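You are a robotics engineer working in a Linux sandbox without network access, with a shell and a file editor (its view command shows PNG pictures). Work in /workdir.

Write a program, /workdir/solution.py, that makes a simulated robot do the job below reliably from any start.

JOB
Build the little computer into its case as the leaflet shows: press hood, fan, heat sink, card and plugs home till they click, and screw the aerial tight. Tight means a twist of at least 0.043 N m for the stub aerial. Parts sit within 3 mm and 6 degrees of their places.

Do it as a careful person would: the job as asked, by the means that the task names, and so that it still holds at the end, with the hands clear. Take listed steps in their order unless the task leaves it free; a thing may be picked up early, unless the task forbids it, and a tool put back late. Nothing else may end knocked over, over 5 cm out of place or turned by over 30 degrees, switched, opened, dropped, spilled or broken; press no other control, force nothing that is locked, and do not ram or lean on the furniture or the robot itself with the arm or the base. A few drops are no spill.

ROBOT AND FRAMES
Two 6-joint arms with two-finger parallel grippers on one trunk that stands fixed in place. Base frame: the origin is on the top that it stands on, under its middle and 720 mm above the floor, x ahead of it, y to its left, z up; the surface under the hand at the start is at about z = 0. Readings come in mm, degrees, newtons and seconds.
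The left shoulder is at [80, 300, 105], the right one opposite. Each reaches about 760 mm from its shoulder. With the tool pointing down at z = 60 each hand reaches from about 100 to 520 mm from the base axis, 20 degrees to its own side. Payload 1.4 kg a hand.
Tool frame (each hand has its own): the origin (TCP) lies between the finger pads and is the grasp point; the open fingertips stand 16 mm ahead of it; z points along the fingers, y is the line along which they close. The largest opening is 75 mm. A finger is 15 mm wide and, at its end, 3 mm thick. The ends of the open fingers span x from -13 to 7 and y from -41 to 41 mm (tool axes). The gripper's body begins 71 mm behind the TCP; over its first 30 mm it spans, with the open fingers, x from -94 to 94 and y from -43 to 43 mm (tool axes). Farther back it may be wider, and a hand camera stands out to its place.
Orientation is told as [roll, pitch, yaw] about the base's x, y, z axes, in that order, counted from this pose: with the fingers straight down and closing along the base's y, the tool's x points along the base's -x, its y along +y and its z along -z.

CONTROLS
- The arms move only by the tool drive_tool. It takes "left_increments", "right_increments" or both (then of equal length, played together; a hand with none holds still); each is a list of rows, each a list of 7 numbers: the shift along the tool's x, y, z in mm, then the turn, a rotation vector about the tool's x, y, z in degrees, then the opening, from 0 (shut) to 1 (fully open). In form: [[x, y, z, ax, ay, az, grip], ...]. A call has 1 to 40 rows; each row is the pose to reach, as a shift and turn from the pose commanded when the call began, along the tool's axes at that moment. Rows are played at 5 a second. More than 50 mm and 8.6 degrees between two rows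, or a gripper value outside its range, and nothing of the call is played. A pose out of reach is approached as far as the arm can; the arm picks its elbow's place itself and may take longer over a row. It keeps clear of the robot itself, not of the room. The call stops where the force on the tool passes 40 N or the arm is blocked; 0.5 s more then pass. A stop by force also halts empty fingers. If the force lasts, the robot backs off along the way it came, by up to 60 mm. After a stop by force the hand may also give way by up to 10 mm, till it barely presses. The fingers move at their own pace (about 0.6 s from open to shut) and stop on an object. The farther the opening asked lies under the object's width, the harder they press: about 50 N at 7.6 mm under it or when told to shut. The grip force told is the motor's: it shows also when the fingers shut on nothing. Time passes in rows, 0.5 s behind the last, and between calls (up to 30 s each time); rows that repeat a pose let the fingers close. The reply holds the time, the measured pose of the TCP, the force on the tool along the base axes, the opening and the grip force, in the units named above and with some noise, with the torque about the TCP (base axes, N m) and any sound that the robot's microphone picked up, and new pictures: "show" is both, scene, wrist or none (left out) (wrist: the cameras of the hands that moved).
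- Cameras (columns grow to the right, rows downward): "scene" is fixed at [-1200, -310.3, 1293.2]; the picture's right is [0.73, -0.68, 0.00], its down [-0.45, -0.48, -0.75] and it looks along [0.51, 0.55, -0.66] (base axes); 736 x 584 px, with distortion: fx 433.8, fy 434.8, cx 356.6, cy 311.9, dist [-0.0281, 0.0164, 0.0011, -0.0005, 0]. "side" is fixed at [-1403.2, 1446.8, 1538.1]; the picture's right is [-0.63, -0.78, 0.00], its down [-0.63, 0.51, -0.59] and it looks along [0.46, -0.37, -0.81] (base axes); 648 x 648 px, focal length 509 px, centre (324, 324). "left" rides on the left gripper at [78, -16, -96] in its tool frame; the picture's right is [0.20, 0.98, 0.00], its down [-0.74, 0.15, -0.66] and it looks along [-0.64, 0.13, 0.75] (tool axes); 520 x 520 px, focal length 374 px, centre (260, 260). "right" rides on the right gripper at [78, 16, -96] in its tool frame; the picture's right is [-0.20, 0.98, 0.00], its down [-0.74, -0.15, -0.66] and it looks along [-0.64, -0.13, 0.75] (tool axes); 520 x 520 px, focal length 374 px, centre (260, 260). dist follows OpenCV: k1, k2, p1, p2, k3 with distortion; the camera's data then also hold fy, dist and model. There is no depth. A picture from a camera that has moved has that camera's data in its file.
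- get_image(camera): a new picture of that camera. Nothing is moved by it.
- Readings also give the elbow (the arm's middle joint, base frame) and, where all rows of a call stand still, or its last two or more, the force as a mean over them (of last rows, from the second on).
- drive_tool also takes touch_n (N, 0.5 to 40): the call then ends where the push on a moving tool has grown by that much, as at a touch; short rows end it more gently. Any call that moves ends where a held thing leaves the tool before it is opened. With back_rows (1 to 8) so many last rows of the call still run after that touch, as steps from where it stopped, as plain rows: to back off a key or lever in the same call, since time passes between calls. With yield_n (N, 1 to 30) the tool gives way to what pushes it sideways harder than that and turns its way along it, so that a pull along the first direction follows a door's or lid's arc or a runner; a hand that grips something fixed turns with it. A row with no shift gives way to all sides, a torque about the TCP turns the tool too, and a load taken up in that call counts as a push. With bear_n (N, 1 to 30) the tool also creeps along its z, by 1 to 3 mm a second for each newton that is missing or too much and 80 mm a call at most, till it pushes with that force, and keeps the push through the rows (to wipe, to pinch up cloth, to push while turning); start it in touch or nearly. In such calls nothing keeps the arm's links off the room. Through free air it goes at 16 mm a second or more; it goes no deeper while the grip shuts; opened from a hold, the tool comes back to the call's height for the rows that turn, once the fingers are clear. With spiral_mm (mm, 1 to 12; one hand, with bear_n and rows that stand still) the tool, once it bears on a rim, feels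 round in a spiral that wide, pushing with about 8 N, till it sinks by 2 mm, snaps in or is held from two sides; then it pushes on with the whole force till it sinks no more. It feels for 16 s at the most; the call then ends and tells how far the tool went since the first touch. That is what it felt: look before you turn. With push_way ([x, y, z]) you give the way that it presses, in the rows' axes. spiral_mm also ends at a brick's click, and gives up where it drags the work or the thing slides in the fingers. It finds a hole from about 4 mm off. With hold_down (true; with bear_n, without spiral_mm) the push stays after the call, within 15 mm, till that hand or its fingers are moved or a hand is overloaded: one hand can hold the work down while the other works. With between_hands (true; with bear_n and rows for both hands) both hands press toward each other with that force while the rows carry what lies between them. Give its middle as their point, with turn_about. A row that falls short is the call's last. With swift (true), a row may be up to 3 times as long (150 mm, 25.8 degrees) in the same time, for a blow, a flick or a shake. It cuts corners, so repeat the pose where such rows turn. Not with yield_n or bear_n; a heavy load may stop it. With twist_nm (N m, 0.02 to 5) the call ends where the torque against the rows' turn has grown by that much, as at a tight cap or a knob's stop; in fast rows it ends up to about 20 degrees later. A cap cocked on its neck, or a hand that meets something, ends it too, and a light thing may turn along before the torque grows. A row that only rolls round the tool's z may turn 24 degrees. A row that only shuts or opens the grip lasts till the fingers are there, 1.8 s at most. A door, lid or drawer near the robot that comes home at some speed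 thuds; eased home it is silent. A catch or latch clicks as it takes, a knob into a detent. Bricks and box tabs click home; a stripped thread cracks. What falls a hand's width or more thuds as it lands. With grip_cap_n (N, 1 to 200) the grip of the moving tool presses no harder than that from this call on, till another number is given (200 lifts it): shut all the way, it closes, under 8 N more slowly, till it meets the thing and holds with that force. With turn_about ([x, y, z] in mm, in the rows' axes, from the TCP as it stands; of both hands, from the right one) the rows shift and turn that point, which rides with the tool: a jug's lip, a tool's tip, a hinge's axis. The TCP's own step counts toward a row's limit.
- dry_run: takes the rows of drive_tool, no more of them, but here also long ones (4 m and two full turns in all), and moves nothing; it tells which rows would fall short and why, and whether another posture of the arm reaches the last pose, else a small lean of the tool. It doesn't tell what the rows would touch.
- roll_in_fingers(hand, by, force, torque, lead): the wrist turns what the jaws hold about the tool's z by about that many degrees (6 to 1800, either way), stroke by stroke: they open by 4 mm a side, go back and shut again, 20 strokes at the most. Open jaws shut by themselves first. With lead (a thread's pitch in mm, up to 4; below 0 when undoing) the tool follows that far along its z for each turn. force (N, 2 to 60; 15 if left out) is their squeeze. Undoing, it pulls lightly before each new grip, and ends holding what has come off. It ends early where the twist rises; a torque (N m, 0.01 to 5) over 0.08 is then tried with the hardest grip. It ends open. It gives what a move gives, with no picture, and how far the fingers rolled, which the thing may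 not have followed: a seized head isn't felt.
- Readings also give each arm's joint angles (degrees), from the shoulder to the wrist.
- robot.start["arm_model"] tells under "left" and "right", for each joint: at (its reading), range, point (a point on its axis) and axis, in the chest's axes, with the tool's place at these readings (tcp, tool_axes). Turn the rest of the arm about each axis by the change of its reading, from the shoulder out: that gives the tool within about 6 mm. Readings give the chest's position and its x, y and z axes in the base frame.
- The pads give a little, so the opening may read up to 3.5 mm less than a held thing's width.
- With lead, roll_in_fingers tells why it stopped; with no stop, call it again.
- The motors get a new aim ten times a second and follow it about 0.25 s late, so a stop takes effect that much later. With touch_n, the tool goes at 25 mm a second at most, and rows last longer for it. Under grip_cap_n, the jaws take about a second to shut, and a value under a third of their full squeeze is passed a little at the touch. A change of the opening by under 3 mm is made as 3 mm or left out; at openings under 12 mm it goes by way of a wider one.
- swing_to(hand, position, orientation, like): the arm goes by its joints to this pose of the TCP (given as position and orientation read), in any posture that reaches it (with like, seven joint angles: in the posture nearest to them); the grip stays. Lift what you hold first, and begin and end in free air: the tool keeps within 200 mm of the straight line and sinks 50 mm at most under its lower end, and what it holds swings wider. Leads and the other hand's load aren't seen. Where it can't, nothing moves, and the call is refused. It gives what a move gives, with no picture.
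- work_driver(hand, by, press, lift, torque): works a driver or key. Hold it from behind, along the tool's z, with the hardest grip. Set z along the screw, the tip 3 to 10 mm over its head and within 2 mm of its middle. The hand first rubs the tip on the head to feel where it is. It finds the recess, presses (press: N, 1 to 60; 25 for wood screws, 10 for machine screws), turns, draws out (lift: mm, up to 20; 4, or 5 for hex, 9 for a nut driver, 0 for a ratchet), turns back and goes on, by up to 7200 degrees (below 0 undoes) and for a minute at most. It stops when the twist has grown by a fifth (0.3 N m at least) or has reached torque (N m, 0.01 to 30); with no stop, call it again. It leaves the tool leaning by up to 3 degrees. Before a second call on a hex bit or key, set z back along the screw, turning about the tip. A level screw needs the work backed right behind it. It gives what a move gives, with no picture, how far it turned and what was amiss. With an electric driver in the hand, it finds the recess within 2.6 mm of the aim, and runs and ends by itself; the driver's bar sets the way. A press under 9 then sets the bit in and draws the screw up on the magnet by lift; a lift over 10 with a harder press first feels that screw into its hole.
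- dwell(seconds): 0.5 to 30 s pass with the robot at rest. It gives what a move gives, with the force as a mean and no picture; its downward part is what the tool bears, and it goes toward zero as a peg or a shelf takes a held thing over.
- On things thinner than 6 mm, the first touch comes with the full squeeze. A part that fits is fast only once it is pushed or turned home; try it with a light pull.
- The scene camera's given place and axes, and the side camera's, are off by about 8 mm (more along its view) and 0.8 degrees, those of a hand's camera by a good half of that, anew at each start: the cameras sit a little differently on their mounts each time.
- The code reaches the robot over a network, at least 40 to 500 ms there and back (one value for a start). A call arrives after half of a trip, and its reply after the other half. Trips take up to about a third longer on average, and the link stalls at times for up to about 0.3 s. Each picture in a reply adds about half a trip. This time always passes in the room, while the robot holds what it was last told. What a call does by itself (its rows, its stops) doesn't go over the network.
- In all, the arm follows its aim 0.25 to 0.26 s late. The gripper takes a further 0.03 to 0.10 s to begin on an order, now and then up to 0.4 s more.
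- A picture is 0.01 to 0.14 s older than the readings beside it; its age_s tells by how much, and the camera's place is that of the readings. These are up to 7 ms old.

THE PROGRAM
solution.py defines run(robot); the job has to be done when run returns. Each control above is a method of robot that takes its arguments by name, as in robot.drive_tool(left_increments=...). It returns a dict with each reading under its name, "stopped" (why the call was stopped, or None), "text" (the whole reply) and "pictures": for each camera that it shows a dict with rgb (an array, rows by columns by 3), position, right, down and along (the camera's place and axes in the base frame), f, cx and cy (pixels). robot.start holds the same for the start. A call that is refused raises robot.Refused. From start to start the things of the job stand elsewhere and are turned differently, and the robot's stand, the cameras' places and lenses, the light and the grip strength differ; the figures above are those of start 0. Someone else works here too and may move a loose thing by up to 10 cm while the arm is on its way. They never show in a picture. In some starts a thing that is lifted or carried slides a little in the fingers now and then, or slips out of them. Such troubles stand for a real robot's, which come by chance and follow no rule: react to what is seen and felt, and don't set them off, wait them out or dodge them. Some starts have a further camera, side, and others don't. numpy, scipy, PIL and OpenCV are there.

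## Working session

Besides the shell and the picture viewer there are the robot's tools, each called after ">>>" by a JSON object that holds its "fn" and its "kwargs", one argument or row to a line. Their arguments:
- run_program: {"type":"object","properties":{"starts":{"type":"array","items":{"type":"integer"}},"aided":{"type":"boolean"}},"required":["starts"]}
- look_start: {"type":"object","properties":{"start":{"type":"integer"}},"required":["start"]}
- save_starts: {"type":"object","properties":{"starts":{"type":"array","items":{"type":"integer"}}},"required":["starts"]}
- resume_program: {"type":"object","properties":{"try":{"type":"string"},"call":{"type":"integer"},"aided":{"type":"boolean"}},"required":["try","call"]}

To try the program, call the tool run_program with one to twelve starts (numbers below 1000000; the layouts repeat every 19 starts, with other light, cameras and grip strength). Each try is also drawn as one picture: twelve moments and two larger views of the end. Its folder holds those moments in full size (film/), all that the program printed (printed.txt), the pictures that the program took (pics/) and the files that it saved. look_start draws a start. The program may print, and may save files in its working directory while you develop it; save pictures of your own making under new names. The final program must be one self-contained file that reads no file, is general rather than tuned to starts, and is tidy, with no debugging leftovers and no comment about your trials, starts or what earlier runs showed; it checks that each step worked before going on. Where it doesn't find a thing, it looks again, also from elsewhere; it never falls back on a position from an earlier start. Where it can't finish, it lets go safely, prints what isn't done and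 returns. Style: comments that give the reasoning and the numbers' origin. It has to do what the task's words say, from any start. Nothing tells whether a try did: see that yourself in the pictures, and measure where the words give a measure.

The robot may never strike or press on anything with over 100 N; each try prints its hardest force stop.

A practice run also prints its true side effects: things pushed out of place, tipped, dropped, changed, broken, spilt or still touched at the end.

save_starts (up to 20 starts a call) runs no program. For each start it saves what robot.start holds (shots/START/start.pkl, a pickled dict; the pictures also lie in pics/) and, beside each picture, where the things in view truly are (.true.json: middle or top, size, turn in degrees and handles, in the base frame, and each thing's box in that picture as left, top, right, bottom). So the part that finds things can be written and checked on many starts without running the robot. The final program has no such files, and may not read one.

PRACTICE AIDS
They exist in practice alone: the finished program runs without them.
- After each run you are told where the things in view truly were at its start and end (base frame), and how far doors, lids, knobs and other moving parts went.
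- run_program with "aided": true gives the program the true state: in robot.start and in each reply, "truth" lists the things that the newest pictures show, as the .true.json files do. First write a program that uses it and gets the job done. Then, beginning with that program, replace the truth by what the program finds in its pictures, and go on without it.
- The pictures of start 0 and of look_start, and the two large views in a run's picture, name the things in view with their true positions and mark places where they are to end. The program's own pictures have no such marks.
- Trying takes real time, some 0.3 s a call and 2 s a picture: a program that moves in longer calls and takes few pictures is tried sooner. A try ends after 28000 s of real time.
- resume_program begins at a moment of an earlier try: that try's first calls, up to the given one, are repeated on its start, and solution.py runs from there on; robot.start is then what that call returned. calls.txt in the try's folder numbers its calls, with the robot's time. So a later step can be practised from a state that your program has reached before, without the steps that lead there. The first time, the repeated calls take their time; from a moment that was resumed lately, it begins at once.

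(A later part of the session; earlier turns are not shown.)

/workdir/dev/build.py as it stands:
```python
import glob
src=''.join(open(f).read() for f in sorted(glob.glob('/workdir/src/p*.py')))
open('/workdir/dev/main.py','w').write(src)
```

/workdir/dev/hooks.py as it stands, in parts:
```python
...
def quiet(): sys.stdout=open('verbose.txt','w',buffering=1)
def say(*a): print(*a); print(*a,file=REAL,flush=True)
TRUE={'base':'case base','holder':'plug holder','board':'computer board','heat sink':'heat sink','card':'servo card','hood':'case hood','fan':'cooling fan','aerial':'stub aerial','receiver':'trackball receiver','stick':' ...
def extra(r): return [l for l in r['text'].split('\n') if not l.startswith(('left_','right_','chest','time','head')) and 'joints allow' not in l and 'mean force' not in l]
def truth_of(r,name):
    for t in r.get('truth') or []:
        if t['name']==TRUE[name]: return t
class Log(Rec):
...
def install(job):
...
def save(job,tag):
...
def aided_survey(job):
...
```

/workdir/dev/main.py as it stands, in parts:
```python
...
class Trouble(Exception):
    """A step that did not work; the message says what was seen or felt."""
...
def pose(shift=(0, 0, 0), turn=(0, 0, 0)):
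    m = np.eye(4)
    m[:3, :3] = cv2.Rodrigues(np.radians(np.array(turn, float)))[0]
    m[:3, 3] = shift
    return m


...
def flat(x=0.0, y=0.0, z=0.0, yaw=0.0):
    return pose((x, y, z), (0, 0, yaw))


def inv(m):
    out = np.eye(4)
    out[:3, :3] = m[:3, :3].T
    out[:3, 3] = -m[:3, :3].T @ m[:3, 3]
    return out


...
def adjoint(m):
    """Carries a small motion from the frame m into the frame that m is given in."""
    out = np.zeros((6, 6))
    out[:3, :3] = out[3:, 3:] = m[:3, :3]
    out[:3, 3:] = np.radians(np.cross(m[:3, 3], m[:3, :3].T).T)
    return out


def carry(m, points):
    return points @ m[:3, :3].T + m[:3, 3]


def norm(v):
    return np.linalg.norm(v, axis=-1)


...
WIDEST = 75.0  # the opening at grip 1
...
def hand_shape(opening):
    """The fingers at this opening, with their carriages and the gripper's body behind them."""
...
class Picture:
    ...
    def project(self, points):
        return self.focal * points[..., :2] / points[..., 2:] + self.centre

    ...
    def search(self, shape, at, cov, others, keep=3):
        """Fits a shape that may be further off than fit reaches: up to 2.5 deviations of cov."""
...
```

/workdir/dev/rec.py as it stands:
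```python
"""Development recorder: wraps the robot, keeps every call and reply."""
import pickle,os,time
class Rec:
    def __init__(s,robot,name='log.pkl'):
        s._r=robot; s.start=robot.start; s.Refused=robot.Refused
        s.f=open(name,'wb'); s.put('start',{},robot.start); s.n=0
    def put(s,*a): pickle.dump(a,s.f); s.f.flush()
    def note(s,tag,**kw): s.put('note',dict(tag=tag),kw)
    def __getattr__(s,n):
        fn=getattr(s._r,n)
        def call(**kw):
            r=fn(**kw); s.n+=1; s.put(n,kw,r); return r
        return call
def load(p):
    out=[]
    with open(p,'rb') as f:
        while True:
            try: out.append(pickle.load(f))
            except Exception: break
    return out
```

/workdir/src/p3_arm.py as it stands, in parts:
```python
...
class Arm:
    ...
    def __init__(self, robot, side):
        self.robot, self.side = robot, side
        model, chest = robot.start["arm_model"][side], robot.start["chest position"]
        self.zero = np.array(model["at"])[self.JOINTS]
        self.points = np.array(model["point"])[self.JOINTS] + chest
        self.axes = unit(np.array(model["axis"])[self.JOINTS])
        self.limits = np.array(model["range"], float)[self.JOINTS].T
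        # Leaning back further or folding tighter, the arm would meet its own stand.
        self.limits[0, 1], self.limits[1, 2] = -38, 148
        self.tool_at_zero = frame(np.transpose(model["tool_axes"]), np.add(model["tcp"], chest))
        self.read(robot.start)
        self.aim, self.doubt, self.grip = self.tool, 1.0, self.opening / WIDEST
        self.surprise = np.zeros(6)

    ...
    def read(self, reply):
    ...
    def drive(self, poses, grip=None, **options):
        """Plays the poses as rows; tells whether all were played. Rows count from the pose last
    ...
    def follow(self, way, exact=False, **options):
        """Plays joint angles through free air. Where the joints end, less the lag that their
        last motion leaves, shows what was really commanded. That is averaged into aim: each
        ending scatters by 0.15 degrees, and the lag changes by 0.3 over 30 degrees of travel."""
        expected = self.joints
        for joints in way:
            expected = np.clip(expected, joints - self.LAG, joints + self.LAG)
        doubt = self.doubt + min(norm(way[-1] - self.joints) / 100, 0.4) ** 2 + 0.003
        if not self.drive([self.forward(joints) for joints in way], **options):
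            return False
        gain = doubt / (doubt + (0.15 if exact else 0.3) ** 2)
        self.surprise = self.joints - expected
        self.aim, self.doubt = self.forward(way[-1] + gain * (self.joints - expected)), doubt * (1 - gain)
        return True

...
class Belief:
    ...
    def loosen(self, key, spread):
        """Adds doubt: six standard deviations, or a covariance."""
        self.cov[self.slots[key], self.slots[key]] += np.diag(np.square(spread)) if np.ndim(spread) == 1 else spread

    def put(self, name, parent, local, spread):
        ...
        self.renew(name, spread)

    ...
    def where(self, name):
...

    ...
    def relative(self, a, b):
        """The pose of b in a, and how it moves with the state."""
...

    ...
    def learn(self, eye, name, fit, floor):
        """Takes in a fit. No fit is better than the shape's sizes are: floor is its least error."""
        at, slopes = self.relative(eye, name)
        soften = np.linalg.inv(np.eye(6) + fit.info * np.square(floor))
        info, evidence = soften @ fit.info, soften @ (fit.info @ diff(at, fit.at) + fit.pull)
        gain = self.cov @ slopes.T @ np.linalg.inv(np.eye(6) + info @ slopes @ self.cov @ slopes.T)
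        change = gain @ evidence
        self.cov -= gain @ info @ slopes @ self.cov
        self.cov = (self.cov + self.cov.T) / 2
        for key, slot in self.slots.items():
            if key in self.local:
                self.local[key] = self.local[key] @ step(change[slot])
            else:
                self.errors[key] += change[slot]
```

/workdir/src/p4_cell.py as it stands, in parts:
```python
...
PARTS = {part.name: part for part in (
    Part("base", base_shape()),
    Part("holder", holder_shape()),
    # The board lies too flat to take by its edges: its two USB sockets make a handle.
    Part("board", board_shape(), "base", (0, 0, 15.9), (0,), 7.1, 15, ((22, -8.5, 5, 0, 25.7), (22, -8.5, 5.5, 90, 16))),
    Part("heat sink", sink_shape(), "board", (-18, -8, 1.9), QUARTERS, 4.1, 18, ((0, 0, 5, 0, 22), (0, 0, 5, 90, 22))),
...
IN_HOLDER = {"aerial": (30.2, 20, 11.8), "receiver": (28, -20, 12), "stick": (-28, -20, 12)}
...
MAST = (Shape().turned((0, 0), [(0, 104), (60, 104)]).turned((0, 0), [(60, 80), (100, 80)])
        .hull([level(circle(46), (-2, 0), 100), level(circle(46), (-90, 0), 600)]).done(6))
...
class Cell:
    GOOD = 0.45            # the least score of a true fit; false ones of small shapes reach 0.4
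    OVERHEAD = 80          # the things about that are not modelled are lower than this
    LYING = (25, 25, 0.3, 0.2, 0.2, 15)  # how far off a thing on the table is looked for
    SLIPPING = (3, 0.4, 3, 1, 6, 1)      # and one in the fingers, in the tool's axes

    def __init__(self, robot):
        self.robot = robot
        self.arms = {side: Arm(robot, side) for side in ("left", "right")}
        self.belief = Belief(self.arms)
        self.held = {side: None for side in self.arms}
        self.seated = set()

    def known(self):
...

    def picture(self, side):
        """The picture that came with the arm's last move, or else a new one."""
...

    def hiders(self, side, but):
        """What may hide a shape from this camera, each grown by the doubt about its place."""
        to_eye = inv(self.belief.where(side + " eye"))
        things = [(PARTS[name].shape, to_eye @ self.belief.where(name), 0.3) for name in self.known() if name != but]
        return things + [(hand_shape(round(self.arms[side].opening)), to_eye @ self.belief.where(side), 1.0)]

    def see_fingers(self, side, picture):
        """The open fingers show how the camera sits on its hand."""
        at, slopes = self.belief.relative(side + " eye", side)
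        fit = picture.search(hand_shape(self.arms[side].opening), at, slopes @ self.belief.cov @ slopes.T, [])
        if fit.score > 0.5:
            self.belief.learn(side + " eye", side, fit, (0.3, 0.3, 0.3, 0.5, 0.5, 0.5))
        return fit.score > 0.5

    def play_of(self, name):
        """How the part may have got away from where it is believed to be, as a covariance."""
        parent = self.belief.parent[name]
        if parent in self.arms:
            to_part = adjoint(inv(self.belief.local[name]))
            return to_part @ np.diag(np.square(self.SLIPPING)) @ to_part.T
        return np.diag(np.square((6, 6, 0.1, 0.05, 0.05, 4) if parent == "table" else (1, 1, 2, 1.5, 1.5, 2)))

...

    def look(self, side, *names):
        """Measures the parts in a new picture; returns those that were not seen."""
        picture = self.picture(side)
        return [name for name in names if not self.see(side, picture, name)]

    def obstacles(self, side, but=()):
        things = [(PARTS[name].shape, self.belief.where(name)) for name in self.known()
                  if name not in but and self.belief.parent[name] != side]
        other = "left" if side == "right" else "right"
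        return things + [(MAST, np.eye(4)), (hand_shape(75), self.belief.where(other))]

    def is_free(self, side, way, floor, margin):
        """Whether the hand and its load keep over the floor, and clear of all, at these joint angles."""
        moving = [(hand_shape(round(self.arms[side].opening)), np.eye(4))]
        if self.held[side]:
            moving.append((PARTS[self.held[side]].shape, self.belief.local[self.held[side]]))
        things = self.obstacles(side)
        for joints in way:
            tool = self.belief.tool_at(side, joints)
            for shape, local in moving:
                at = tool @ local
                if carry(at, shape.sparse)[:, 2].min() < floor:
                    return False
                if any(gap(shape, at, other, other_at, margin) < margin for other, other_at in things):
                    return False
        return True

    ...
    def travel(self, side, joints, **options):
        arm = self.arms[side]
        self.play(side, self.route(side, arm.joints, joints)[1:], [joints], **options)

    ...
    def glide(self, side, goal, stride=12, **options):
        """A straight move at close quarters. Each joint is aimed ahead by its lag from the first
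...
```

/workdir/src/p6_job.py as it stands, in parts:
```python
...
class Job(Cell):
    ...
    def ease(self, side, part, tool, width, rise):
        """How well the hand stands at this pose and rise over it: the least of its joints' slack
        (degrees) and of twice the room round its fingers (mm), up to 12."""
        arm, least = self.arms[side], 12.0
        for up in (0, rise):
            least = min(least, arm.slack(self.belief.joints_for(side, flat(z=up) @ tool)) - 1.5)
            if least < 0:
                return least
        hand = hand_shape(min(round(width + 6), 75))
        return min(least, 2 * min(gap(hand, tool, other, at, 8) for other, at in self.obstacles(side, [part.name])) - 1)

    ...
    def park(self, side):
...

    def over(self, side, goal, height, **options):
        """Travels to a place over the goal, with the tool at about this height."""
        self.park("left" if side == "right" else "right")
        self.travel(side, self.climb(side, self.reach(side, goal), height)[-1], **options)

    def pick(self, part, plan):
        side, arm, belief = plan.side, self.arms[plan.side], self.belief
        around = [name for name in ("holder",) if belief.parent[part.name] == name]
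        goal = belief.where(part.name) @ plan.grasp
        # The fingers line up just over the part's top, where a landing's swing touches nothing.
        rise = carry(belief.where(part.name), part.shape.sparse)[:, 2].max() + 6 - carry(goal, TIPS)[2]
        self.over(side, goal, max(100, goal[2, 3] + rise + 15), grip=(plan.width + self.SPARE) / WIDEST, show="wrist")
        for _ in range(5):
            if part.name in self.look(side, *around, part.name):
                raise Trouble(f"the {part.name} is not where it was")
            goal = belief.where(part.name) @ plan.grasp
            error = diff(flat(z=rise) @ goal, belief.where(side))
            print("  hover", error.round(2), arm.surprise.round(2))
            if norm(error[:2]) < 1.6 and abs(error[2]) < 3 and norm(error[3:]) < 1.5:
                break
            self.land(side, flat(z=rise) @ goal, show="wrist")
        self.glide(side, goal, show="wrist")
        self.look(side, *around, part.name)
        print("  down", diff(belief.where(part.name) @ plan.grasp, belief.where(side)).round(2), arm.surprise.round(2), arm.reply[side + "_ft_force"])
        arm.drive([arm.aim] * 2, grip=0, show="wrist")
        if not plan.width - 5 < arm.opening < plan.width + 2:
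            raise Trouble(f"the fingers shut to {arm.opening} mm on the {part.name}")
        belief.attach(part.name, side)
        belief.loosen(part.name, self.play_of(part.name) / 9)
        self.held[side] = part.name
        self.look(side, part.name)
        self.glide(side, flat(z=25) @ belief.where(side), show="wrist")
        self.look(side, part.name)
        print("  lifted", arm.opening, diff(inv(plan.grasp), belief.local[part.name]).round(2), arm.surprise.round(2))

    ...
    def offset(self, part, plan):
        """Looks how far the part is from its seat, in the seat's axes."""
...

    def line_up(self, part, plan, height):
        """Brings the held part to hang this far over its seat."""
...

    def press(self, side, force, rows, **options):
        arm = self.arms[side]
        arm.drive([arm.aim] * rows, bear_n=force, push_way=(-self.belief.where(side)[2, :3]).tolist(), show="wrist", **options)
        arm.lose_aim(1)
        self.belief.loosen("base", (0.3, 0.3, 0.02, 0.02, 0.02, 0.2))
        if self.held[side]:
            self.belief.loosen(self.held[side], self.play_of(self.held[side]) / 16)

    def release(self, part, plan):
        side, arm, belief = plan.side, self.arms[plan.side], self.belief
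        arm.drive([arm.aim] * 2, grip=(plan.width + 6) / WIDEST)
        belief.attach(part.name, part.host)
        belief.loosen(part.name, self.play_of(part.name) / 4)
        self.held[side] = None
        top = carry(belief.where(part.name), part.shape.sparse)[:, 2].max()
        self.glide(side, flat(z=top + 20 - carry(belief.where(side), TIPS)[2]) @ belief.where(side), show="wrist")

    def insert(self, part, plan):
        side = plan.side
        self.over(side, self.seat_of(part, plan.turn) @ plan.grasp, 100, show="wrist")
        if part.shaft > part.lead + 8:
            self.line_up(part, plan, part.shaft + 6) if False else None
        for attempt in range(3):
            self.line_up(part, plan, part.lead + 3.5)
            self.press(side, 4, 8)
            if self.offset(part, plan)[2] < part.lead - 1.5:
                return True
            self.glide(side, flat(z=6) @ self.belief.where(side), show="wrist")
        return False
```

View /tmp/a.png

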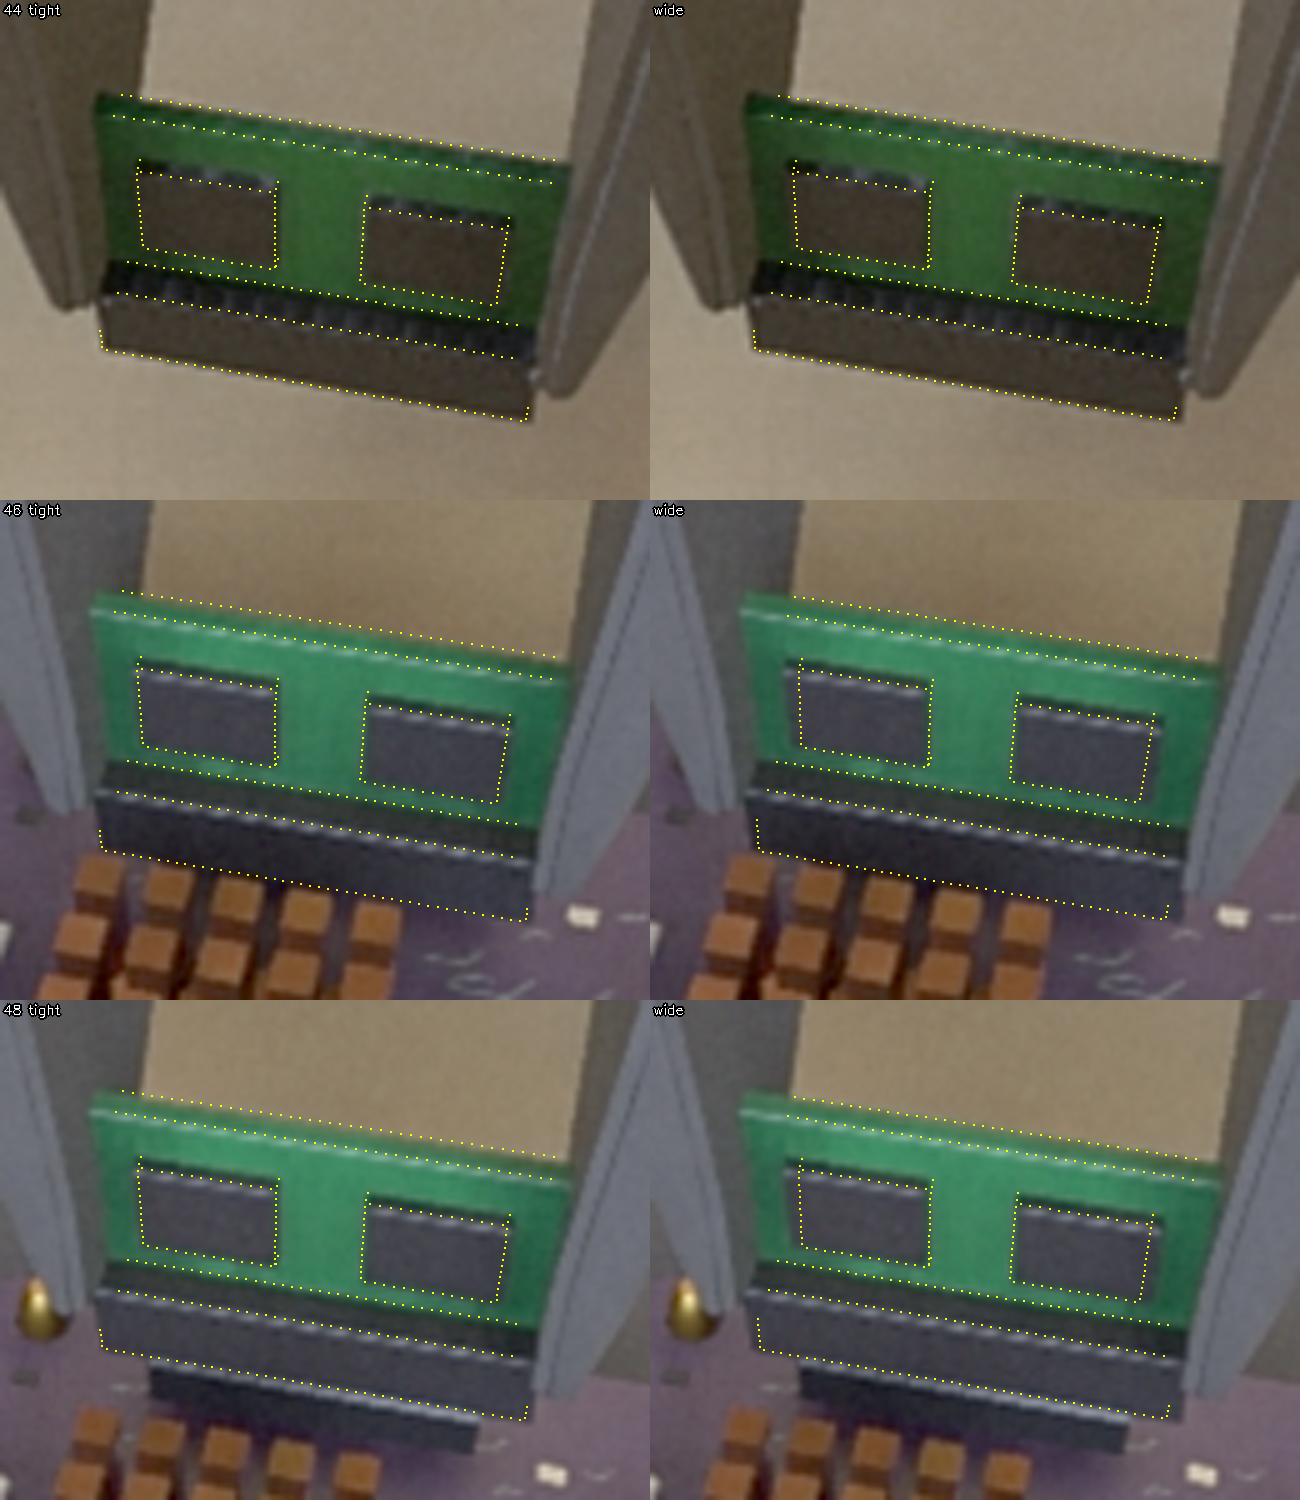

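```bash
cd /workdir
cat > dev/ed.py <<'EOF'
def sub(f,a,b,c=1):
    f='/workdir/'+f; s=open(f).read(); assert a in s,(f,a); open(f,'w').write(s.replace(a,b,c))
def cut(f,a,b,new):
    """replace from a up to (not including) b; b None = end"""
    f='/workdir/'+f; s=open(f).read(); i=s.index(a); j=len(s) if b is None else s.index(b,i+1); open(f,'w').write(s[:i]+new+s[j:])
EOF
cd dev; python - <<'EOF'
from ed import *
f='src/p3_arm.py'
sub(f,'1.0, self.opening / WIDEST','1.0, min(self.opening / WIDEST, 1)')
sub(f,'''        soften = np.linalg.inv(np.eye(6) + fit.info * np.square(floor))
''','''        soften = np.linalg.inv(np.eye(6) + fit.info @ floor)
''')
sub(f,'floor is its least error."""','floor is its least covariance."""')
sub(f,'(0.15 if exact else 0.3)','(0.15 if exact else 0.5)')
f='src/p4_cell.py'
sub(f,'fit, (0.3, 0.3, 0.3, 0.5, 0.5, 0.5))','fit, np.diag(np.square((0.3, 0.3, 0.3, 0.5, 0.5, 0.5))))')
sub(f,'''    SLIPPING = (3, 0.4, 3, 1, 6, 1)      # and one in the fingers, in the tool's axes
''','''    # How a part may move in the fingers, in the tool's axes: as they shut, as it is pressed, as it slips.
    CLOSING = (0.4, 1.5, 0.3, 1, 0.7, 1.5)
    PRESSED = (0.25, 0.2, 0.5, 0.4, 1, 0.3)
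    SLIPPING = (0.8, 0.3, 4, 0.7, 5, 0.7)
''')
sub(f,'''        return things + [(hand_shape(round(self.arms[side].opening)), to_eye @ self.belief.where(side), 1.0)]
''','''        opening = self.arms[side].opening + (3 if self.held[side] == but else 0)  # the pads sink into a held part
        return things + [(hand_shape(round(opening)), to_eye @ self.belief.where(side), 0.8)]
''')
cut(f,'    def play_of(','    def look(','''    def in_fingers(self, name, spread):
        to_part = adjoint(inv(self.belief.local[name]))
        return to_part @ np.diag(np.square(spread)) @ to_part.T

    def play_of(self, name):
        """How the part may have got away from where it is believed to be, as a covariance."""
        parent = self.belief.parent[name]
        if parent in self.arms:
            return self.in_fingers(name, self.SLIPPING)
        return np.diag(np.square((6, 6, 0.1, 0.05, 0.05, 4) if parent == "table" else (1, 1, 2, 1.5, 1.5, 2)))

    def floor_of(self, name, at):
        """A fit's least error. Rounded edges and highlights shift an outline by some 0.2 mm, which
        on a small part looks like a large change of distance or tilt. A held part shows the same
        side in every picture, so its errors do not average out, and count three times."""
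        shape = PARTS[name].shape
        ray = (inv(at)[:3, 3] - shape.middle) * 0.25 / shape.radius
        floor = np.diag(np.square([0.1] * 3 + [np.degrees(0.15 / shape.radius)] * 3))
        floor[:3, :3] += np.outer(ray, ray)
        to_origin = adjoint(pose(shape.middle))
        return to_origin @ floor @ to_origin.T * (9 if self.belief.parent[name] in self.arms else 1)

    def see(self, side, picture, name):
        """Measures a part in the picture; tells whether it was there."""
        belief, shape, eye = self.belief, PARTS[name].shape, side + " eye"
        at, slopes = belief.relative(eye, name)
        cov, others = slopes @ belief.cov @ slopes.T, self.hiders(side, name)
        floor = self.floor_of(name, at)
        fit = picture.search(shape, at, cov + np.diag([0.04] * 6), others, keep=2)
        if fit.score < 0.75:
            wide = picture.search(shape, at, cov + self.play_of(name), others)
            apart = norm(picture.project(carry(wide.at, shape.sparse)) - picture.project(carry(at, shape.sparse))) if wide.score else 0
            if wide.score > max(fit.score + 0.07, self.GOOD) and np.mean(apart) > 1.5:
                belief.loosen(name, self.play_of(name))
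                fit = wide
                print("   WIDE", name)
        self.last = name, fit, others, at
        if fit.score < self.GOOD or fit.pixels < 80:
            return False
        belief.learn(eye, name, fit, floor)
        return True

''')
cut(f,'    def obstacles(','    def is_free(','''    def obstacles(self, but=()):
        loads = self.held.values()
        return [(PARTS[name].shape, self.belief.where(name)) for name in self.known()
                if name not in but and name not in loads] + [(MAST, np.eye(4))]

''')
sub(f,'things = self.obstacles(side)','things = self.obstacles() + [(hand_shape(75), self.belief.where(OTHER[side]))]')
sub(f,"TIPS = ",'OTHER = {"left": "right", "right": "left"}\nTIPS = ')
sub(f,'joints)[1:], [joints], **options)','joints)[1:], [joints] * 2, **options)')
f='src/p6_job.py'
sub(f,'self.obstacles(side, [part.name])','self.obstacles([part.name])')
sub(f,'self.park("left" if side == "right" else "right")','self.park(OTHER[side])')
sub(f,'belief.loosen(part.name, self.play_of(part.name) / 9)','belief.loosen(part.name, self.in_fingers(part.name, self.CLOSING))')
sub(f,'self.play_of(self.held[side]) / 16)','self.in_fingers(self.held[side], self.PRESSED))')
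sub(f,'''        arm.drive([arm.aim] * 2, grip=(plan.width + 6) / WIDEST)
''','''        self.press(side, 1, 12, show="none")
        print("  unloaded", arm.reply[side + "_ft_force"], arm.reply[side + "_position"])
        arm.drive([arm.aim] * 2, grip=(plan.width + 8) / WIDEST)
        print("  opened", arm.reply[side + "_ft_force"], arm.reply[side + "_position"])
''')
sub(f,'def press(self, side, force, rows, **options):','def press(self, side, force, rows, show="wrist", **options):')
sub(f,'.tolist(), show="wrist", **options)','.tolist(), show=show, **options)')
sub(f,'''        if part.shaft > part.lead + 8:
            self.line_up(part, plan, part.shaft + 6) if False else None
''','')
sub(f,'''            self.glide(side, flat(z=6) @''','''            self.press(side, 1, 6, show="none")
            self.glide(side, flat(z=6) @''')
f='dev/hooks.py'
sub(f,"'chest','time','head')","'chest','time','head','stops so far')")
EOF
cat >> hooks.py <<'EOF'
def refind(job,name):
    r=job.robot.get_image(camera='scene'); t=truth_of(r,name); say('refind',name,t and t['centre'])
    job.belief.put(name,'table',flat(*t['centre'][:2],0,t['yaw']),(2,2,.2,.1,.1,1))
def do(job,name,stop=False):
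    robot=job.robot; part=PARTS[name]
    for k in range(2):
        plans=job.plans(part); print('PART',name,[(p.side,p.width,p.turn,round(float(p.merit),1)) for p in plans[:4]])
        if not plans: raise Trouble('no plan')
        plan=plans[0]; job.plan=plan
        try: job.pick(part,plan); break
        except Trouble as t:
            say('trouble',t)
            if k: raise
            refind(job,'holder' if name in IN_HOLDER else name)
    save(job,name[:4]+'_picked')
    ok=job.insert(part,plan); save(job,name[:4]+'_in'); f=0
    if not ok: raise Trouble('not in')
    if stop: return
    if name!='board':
        for f in (10,15,20,25,30,0):
            if not f: break
            job.press(plan.side,f,8); txt=robot.last['text']; e=job.offset(part,plan)
            if 'heard' in txt: break
    job.release(part,plan); e=job.offset(part,plan); say(name,plan.side,plan.width,e.round(1),f); save(job,name[:4]+'_done')
EOF
python build.py; cd ..; cat > solution.py <<'EOF'
import sys; sys.path.insert(0,'/workdir/dev')
from hooks import *
def run(robot):
    quiet(); robot=Log(robot); job=Job(robot); install(job); B=job.belief
    aided_survey(job); save(job,'survey')
    try:
        for name in ('board','heat sink','card','hood','fan'): do(job,name)
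        do(job,'aerial',True)
    except Trouble as t: say('trouble',t)
EOF
```

```text
(no output)
```

>>> {"fn": "run_program", "kwargs": {
  "starts": [0,2,4,15],
  "aided": true
}}

```text
start 0: the program ran to its end; ended at 390 s after 144 calls; force stops 0; side effects: pc aerial is still touched; picture: runs/011_start0/film.png
truly, at the start (base frame, mm): case base middle [347.0, 18.0, 12.0], turned -91.0 degrees; computer board middle [77.0, 140.0, 9.0], turned 129.0 degrees; heat sink middle [415.0, 247.0, 9.0], turned -121.0 degrees; servo card middle [214.0, 29.0, 13.0], turned 20.0 degrees; case hood middle [297.0, 203.0, 22.0], turned 93.0 degrees; cooling fan middle [159.0, -54.0, 8.0], turned -70.0 degrees; stub aerial middle [311.0, -218.0, 58.0], turned -99.0 degrees; trackball receiver middle [272.0, -209.0, 37.0], turned -99.0 degrees; memory stick middle [281.0, -154.0, 41.0], turned -99.0 degrees; wrist rest middle [307.0, 430.0, 12.0], turned 0.0 degrees; plug holder middle [296.0, -185.0, 11.0], turned -99.0 degrees; small dish middle [232.0, 345.0, 11.0], turned -90.0 degrees; trackball ball middle [221.0, -330.0, 25.0], turned 10.0 degrees; small dish middle [221.0, -330.0, 11.0], turned -92.0 degrees; leaflet middle [533.0, -109.0, 118.0], turned -90.0 degrees; key cap middle [347.0, 520.0, 8.0], turned -90.0 degrees
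truly, at the end (base frame, mm): case base middle [347.0, 18.0, 12.0], turned -90.0 degrees; computer board middle [347.0, 18.0, 25.0], turned -90.0 degrees; servo card middle [366.0, 31.0, 31.0], turned -90.0 degrees; case hood middle [347.0, 18.0, 32.0], turned -90.0 degrees; cooling fan middle [339.0, 36.0, 56.0], turned 0.0 degrees; stub aerial middle [368.0, -7.0, 94.0], turned 17.0 degrees; memory stick middle [281.0, -154.0, 41.0], turned -99.0 degrees; small dish middle [232.0, 345.0, 11.0], turned -90.0 degrees; wrist rest middle [307.0, 430.0, 12.0], turned 0.0 degrees; leaflet middle [533.0, -109.0, 118.0], turned -90.0 degrees; plug holder middle [296.0, -185.0, 11.0], turned -99.0 degrees; key cap middle [347.0, 520.0, 8.0], turned -90.0 degrees; switch board middle [222.0, 545.0, 7.0], turned -90.0 degrees; key cap middle [347.0, 585.0, 8.0], turned -90.0 degrees; resin ball middle [427.0, 585.0, 33.0], turned -90.0 degrees; ball rest middle [427.0, 585.0, 6.0], turned -90.0 degrees
board left 16 [ 0.5 -0.   1.2  0.4 -0.1  0.1] 0
heat sink left 22 [ 0.2 -0.  -0.2 -0.1 -0.2 -0.1] 15
card left 4.7 [ 0.4  0.4 -2.  -0.8  1.1  0. ] 15
hood left 58.7 [ -1.9  -1.3 -11.3  -0.    1.3  -0. ] 20
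fan left 34 [0.2 0.1 0.2 0.3 0.2 0.2] 20
trouble not in

start 2: the program ran to its end; ended at 252 s after 102 calls; force stops 0; side effects: pc aerial is still touched; picture: runs/011_start2/film.png
truly, at the start (base frame, mm): case base middle [305.0, 17.0, 12.0], turned -1.0 degrees; computer board middle [170.0, 184.0, 9.0], turned -71.0 degrees; heat sink middle [117.0, 58.0, 9.0], turned -34.0 degrees; servo card middle [350.0, -176.0, 13.0], turned 155.0 degrees; case hood middle [450.0, 308.0, 22.0], turned 88.0 degrees; cooling fan middle [216.0, -222.0, 8.0], turned -62.0 degrees; stub aerial middle [255.0, -139.0, 58.0], turned -85.0 degrees; trackball receiver middle [215.0, -141.0, 37.0], turned -85.0 degrees; memory stick middle [210.0, -85.0, 41.0], turned -85.0 degrees; trackball ball middle [347.0, -312.0, 25.0], turned -2.0 degrees; small dish middle [347.0, -312.0, 11.0], turned -104.0 degrees; small dish middle [232.0, 395.0, 11.0], turned -90.0 degrees; wrist rest middle [307.0, 480.0, 12.0], turned 0.0 degrees; plug holder middle [233.0, -111.0, 11.0], turned -85.0 degrees; key cap middle [347.0, 570.0, 8.0], turned -90.0 degrees; leaflet middle [589.0, 7.0, 118.0], turned -96.0 degrees
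truly, at the end (base frame, mm): case base middle [305.0, 17.0, 12.0], turned -1.0 degrees; computer board middle [304.0, 17.0, 25.0], turned -1.0 degrees; heat sink middle [286.0, 10.0, 27.0], turned -1.0 degrees; servo card middle [291.0, 37.0, 31.0], turned 179.0 degrees; case hood middle [305.0, 17.0, 32.0], turned -1.0 degrees; cooling fan middle [286.0, 9.0, 56.0], turned -1.0 degrees; stub aerial middle [331.0, 35.0, 74.0], turned -84.0 degrees; trackball receiver middle [215.0, -141.0, 37.0], turned -85.0 degrees; memory stick middle [210.0, -86.0, 41.0], turned -85.0 degrees; small dish middle [232.0, 395.0, 11.0], turned -90.0 degrees; plug holder middle [233.0, -112.0, 11.0], turned -85.0 degrees; wrist rest middle [307.0, 480.0, 12.0], turned 0.0 degrees; leaflet middle [589.0, 7.0, 118.0], turned -96.0 degrees; key cap middle [347.0, 570.0, 8.0], turned -90.0 degrees; switch board middle [222.0, 595.0, 7.0], turned -90.0 degrees; key cap middle [347.0, 635.0, 8.0], turned -90.0 degrees
board left 25.7 [-0.5  0.4  0.6  0.3 -0.1  0.1] 0
heat sink left 22 [-0.3 -0.2  0.9 -0.7 -0.   0.2] 20
card right 33 [-0.1 -0.3 -1.   0.8  0.7 -0.4] 15
hood left 58.7 [-0.   0.1  0.6  0.8  0.3  0. ] 15
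fan right 34 [-0.3  0.  -0.3 -0.1 -0.7 -0.1] 20

start 4: the program ran to its end; ended at 290 s after 111 calls; force stops 0; side effects: pc aerial is still touched; picture: runs/011_start4/film.png
truly, at the start (base frame, mm): case base middle [152.0, -57.0, 12.0], turned 107.0 degrees; computer board middle [205.0, 189.0, 9.0], turned 73.0 degrees; heat sink middle [318.0, 150.0, 9.0], turned -54.0 degrees; servo card middle [314.0, 73.0, 13.0], turned 52.0 degrees; case hood middle [390.0, 264.0, 22.0], turned 69.0 degrees; cooling fan middle [335.0, -31.0, 8.0], turned 18.0 degrees; stub aerial middle [325.0, -169.0, 58.0], turned -96.0 degrees; trackball receiver middle [285.0, -162.0, 37.0], turned -96.0 degrees; memory stick middle [291.0, -107.0, 41.0], turned -96.0 degrees; trackball ball middle [337.0, -336.0, 25.0], turned -6.0 degrees; small dish middle [337.0, -336.0, 11.0], turned -108.0 degrees; wrist rest middle [307.0, 380.0, 12.0], turned 0.0 degrees; small dish middle [232.0, 295.0, 11.0], turned -90.0 degrees; key cap middle [347.0, 470.0, 8.0], turned -90.0 degrees; leaflet middle [548.0, -141.0, 118.0], turned -79.0 degrees; plug holder middle [308.0, -137.0, 11.0], turned -96.0 degrees
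truly, at the end (base frame, mm): case base middle [153.0, -57.0, 12.0], turned 107.0 degrees; computer board middle [152.0, -56.0, 25.0], turned 108.0 degrees; servo card middle [139.0, -76.0, 31.0], turned -73.0 degrees; case hood middle [153.0, -57.0, 32.0], turned 107.0 degrees; cooling fan middle [165.0, -72.0, 57.0], turned -162.0 degrees; stub aerial middle [127.0, -37.0, 74.0], turned 149.0 degrees; trackball receiver middle [285.0, -162.0, 37.0], turned -96.0 degrees; memory stick middle [291.0, -107.0, 41.0], turned -96.0 degrees; wrist rest middle [307.0, 380.0, 12.0], turned 0.0 degrees; small dish middle [232.0, 295.0, 11.0], turned -90.0 degrees; key switch middle [287.0, 485.0, 11.0], turned -90.0 degrees; key cap middle [347.0, 470.0, 8.0], turned -90.0 degrees; switch board middle [222.0, 495.0, 7.0], turned -90.0 degrees; plug holder middle [308.0, -137.0, 11.0], turned -96.0 degrees; key switch middle [287.0, 540.0, 11.0], turned -90.0 degrees; key cap middle [347.0, 535.0, 8.0], turned -90.0 degrees
board left 16 [ 0.2  0.2  0.5 -0.6 -0.6  0.2] 0
heat sink left 22 [ 0.5  0.2 -0.5  0.1 -0.3  0.3] 20
card left 33 [ 0.4 -0.5 -2.   1.1 -1.  -0.8] 15
hood left 58.7 [ 2.6 -0.2 -9.2 -0.4 -1.9  0.2] 20
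fan left 34 [0.  0.1 1.9 0.6 0.1 0.8] 0

start 15: the program ran to its end; ended at 311 s after 111 calls; force stops 0; side effects: pc aerial is still touched; picture: runs/011_start15/film.png
truly, at the start (base frame, mm): case base middle [338.0, -267.0, 12.0], turned -100.0 degrees; computer board middle [94.0, -101.0, 9.0], turned -136.0 degrees; heat sink middle [345.0, -384.0, 9.0], turned 60.0 degrees; servo card middle [341.0, -448.0, 13.0], turned 144.0 degrees; case hood middle [349.0, -32.0, 22.0], turned -69.0 degrees; cooling fan middle [210.0, -206.0, 8.0], turned -173.0 degrees; stub aerial middle [279.0, -473.0, 58.0], turned -91.0 degrees; trackball receiver middle [239.0, -470.0, 37.0], turned -91.0 degrees; memory stick middle [241.0, -414.0, 41.0], turned -91.0 degrees; resin ball middle [427.0, 335.0, 33.0], turned -90.0 degrees; trackball ball middle [149.0, -539.0, 25.0], turned 2.0 degrees; small dish middle [149.0, -539.0, 11.0], turned -100.0 degrees; ball rest middle [427.0, 335.0, 6.0], turned -90.0 degrees; key cap middle [347.0, 270.0, 8.0], turned -90.0 degrees; key cap middle [347.0, 335.0, 8.0], turned -90.0 degrees; wrist rest middle [307.0, 180.0, 12.0], turned 0.0 degrees
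truly, at the end (base frame, mm): case base middle [338.0, -267.0, 12.0], turned -100.0 degrees; computer board middle [338.0, -266.0, 25.0], turned -100.0 degrees; heat sink middle [333.0, -247.0, 29.0], turned 80.0 degrees; servo card middle [359.0, -256.0, 31.0], turned 80.0 degrees; case hood middle [338.0, -267.0, 32.0], turned -100.0 degrees; cooling fan middle [333.0, -248.0, 56.0], turned 80.0 degrees; stub aerial middle [351.0, -295.0, 74.0], turned -97.0 degrees; memory stick middle [241.0, -414.0, 41.0], turned -91.0 degrees; switch board middle [222.0, 295.0, 7.0], turned -90.0 degrees; key cap middle [347.0, 335.0, 8.0], turned -90.0 degrees; plug holder middle [260.0, -442.0, 11.0], turned -91.0 degrees; key cap middle [347.0, 270.0, 8.0], turned -90.0 degrees; trackball base middle [311.0, 480.0, 36.0], turned -90.0 degrees; resin ball middle [427.0, 335.0, 33.0], turned -90.0 degrees; leaflet middle [556.0, -183.0, 118.0], turned -86.0 degrees; ball rest middle [427.0, 335.0, 6.0], turned -90.0 degrees
board right 25.7 [ 0.1  0.1  1.2  0.8 -0.2 -0.2] 0
heat sink right 22 [ 0.4  0.4  1.4  0.1 -0.2  0.3] 0
card right 4.7 [-1.4  0.3 -4.5  2.  -1.3 -0.1] 15
hood right 58.7 [-0.   0.2  0.9 -0.3  0.9 -0.3] 20
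fan right 34 [-0.4  0.2 -1.2 -0.5  1.5  0.1] 20
```

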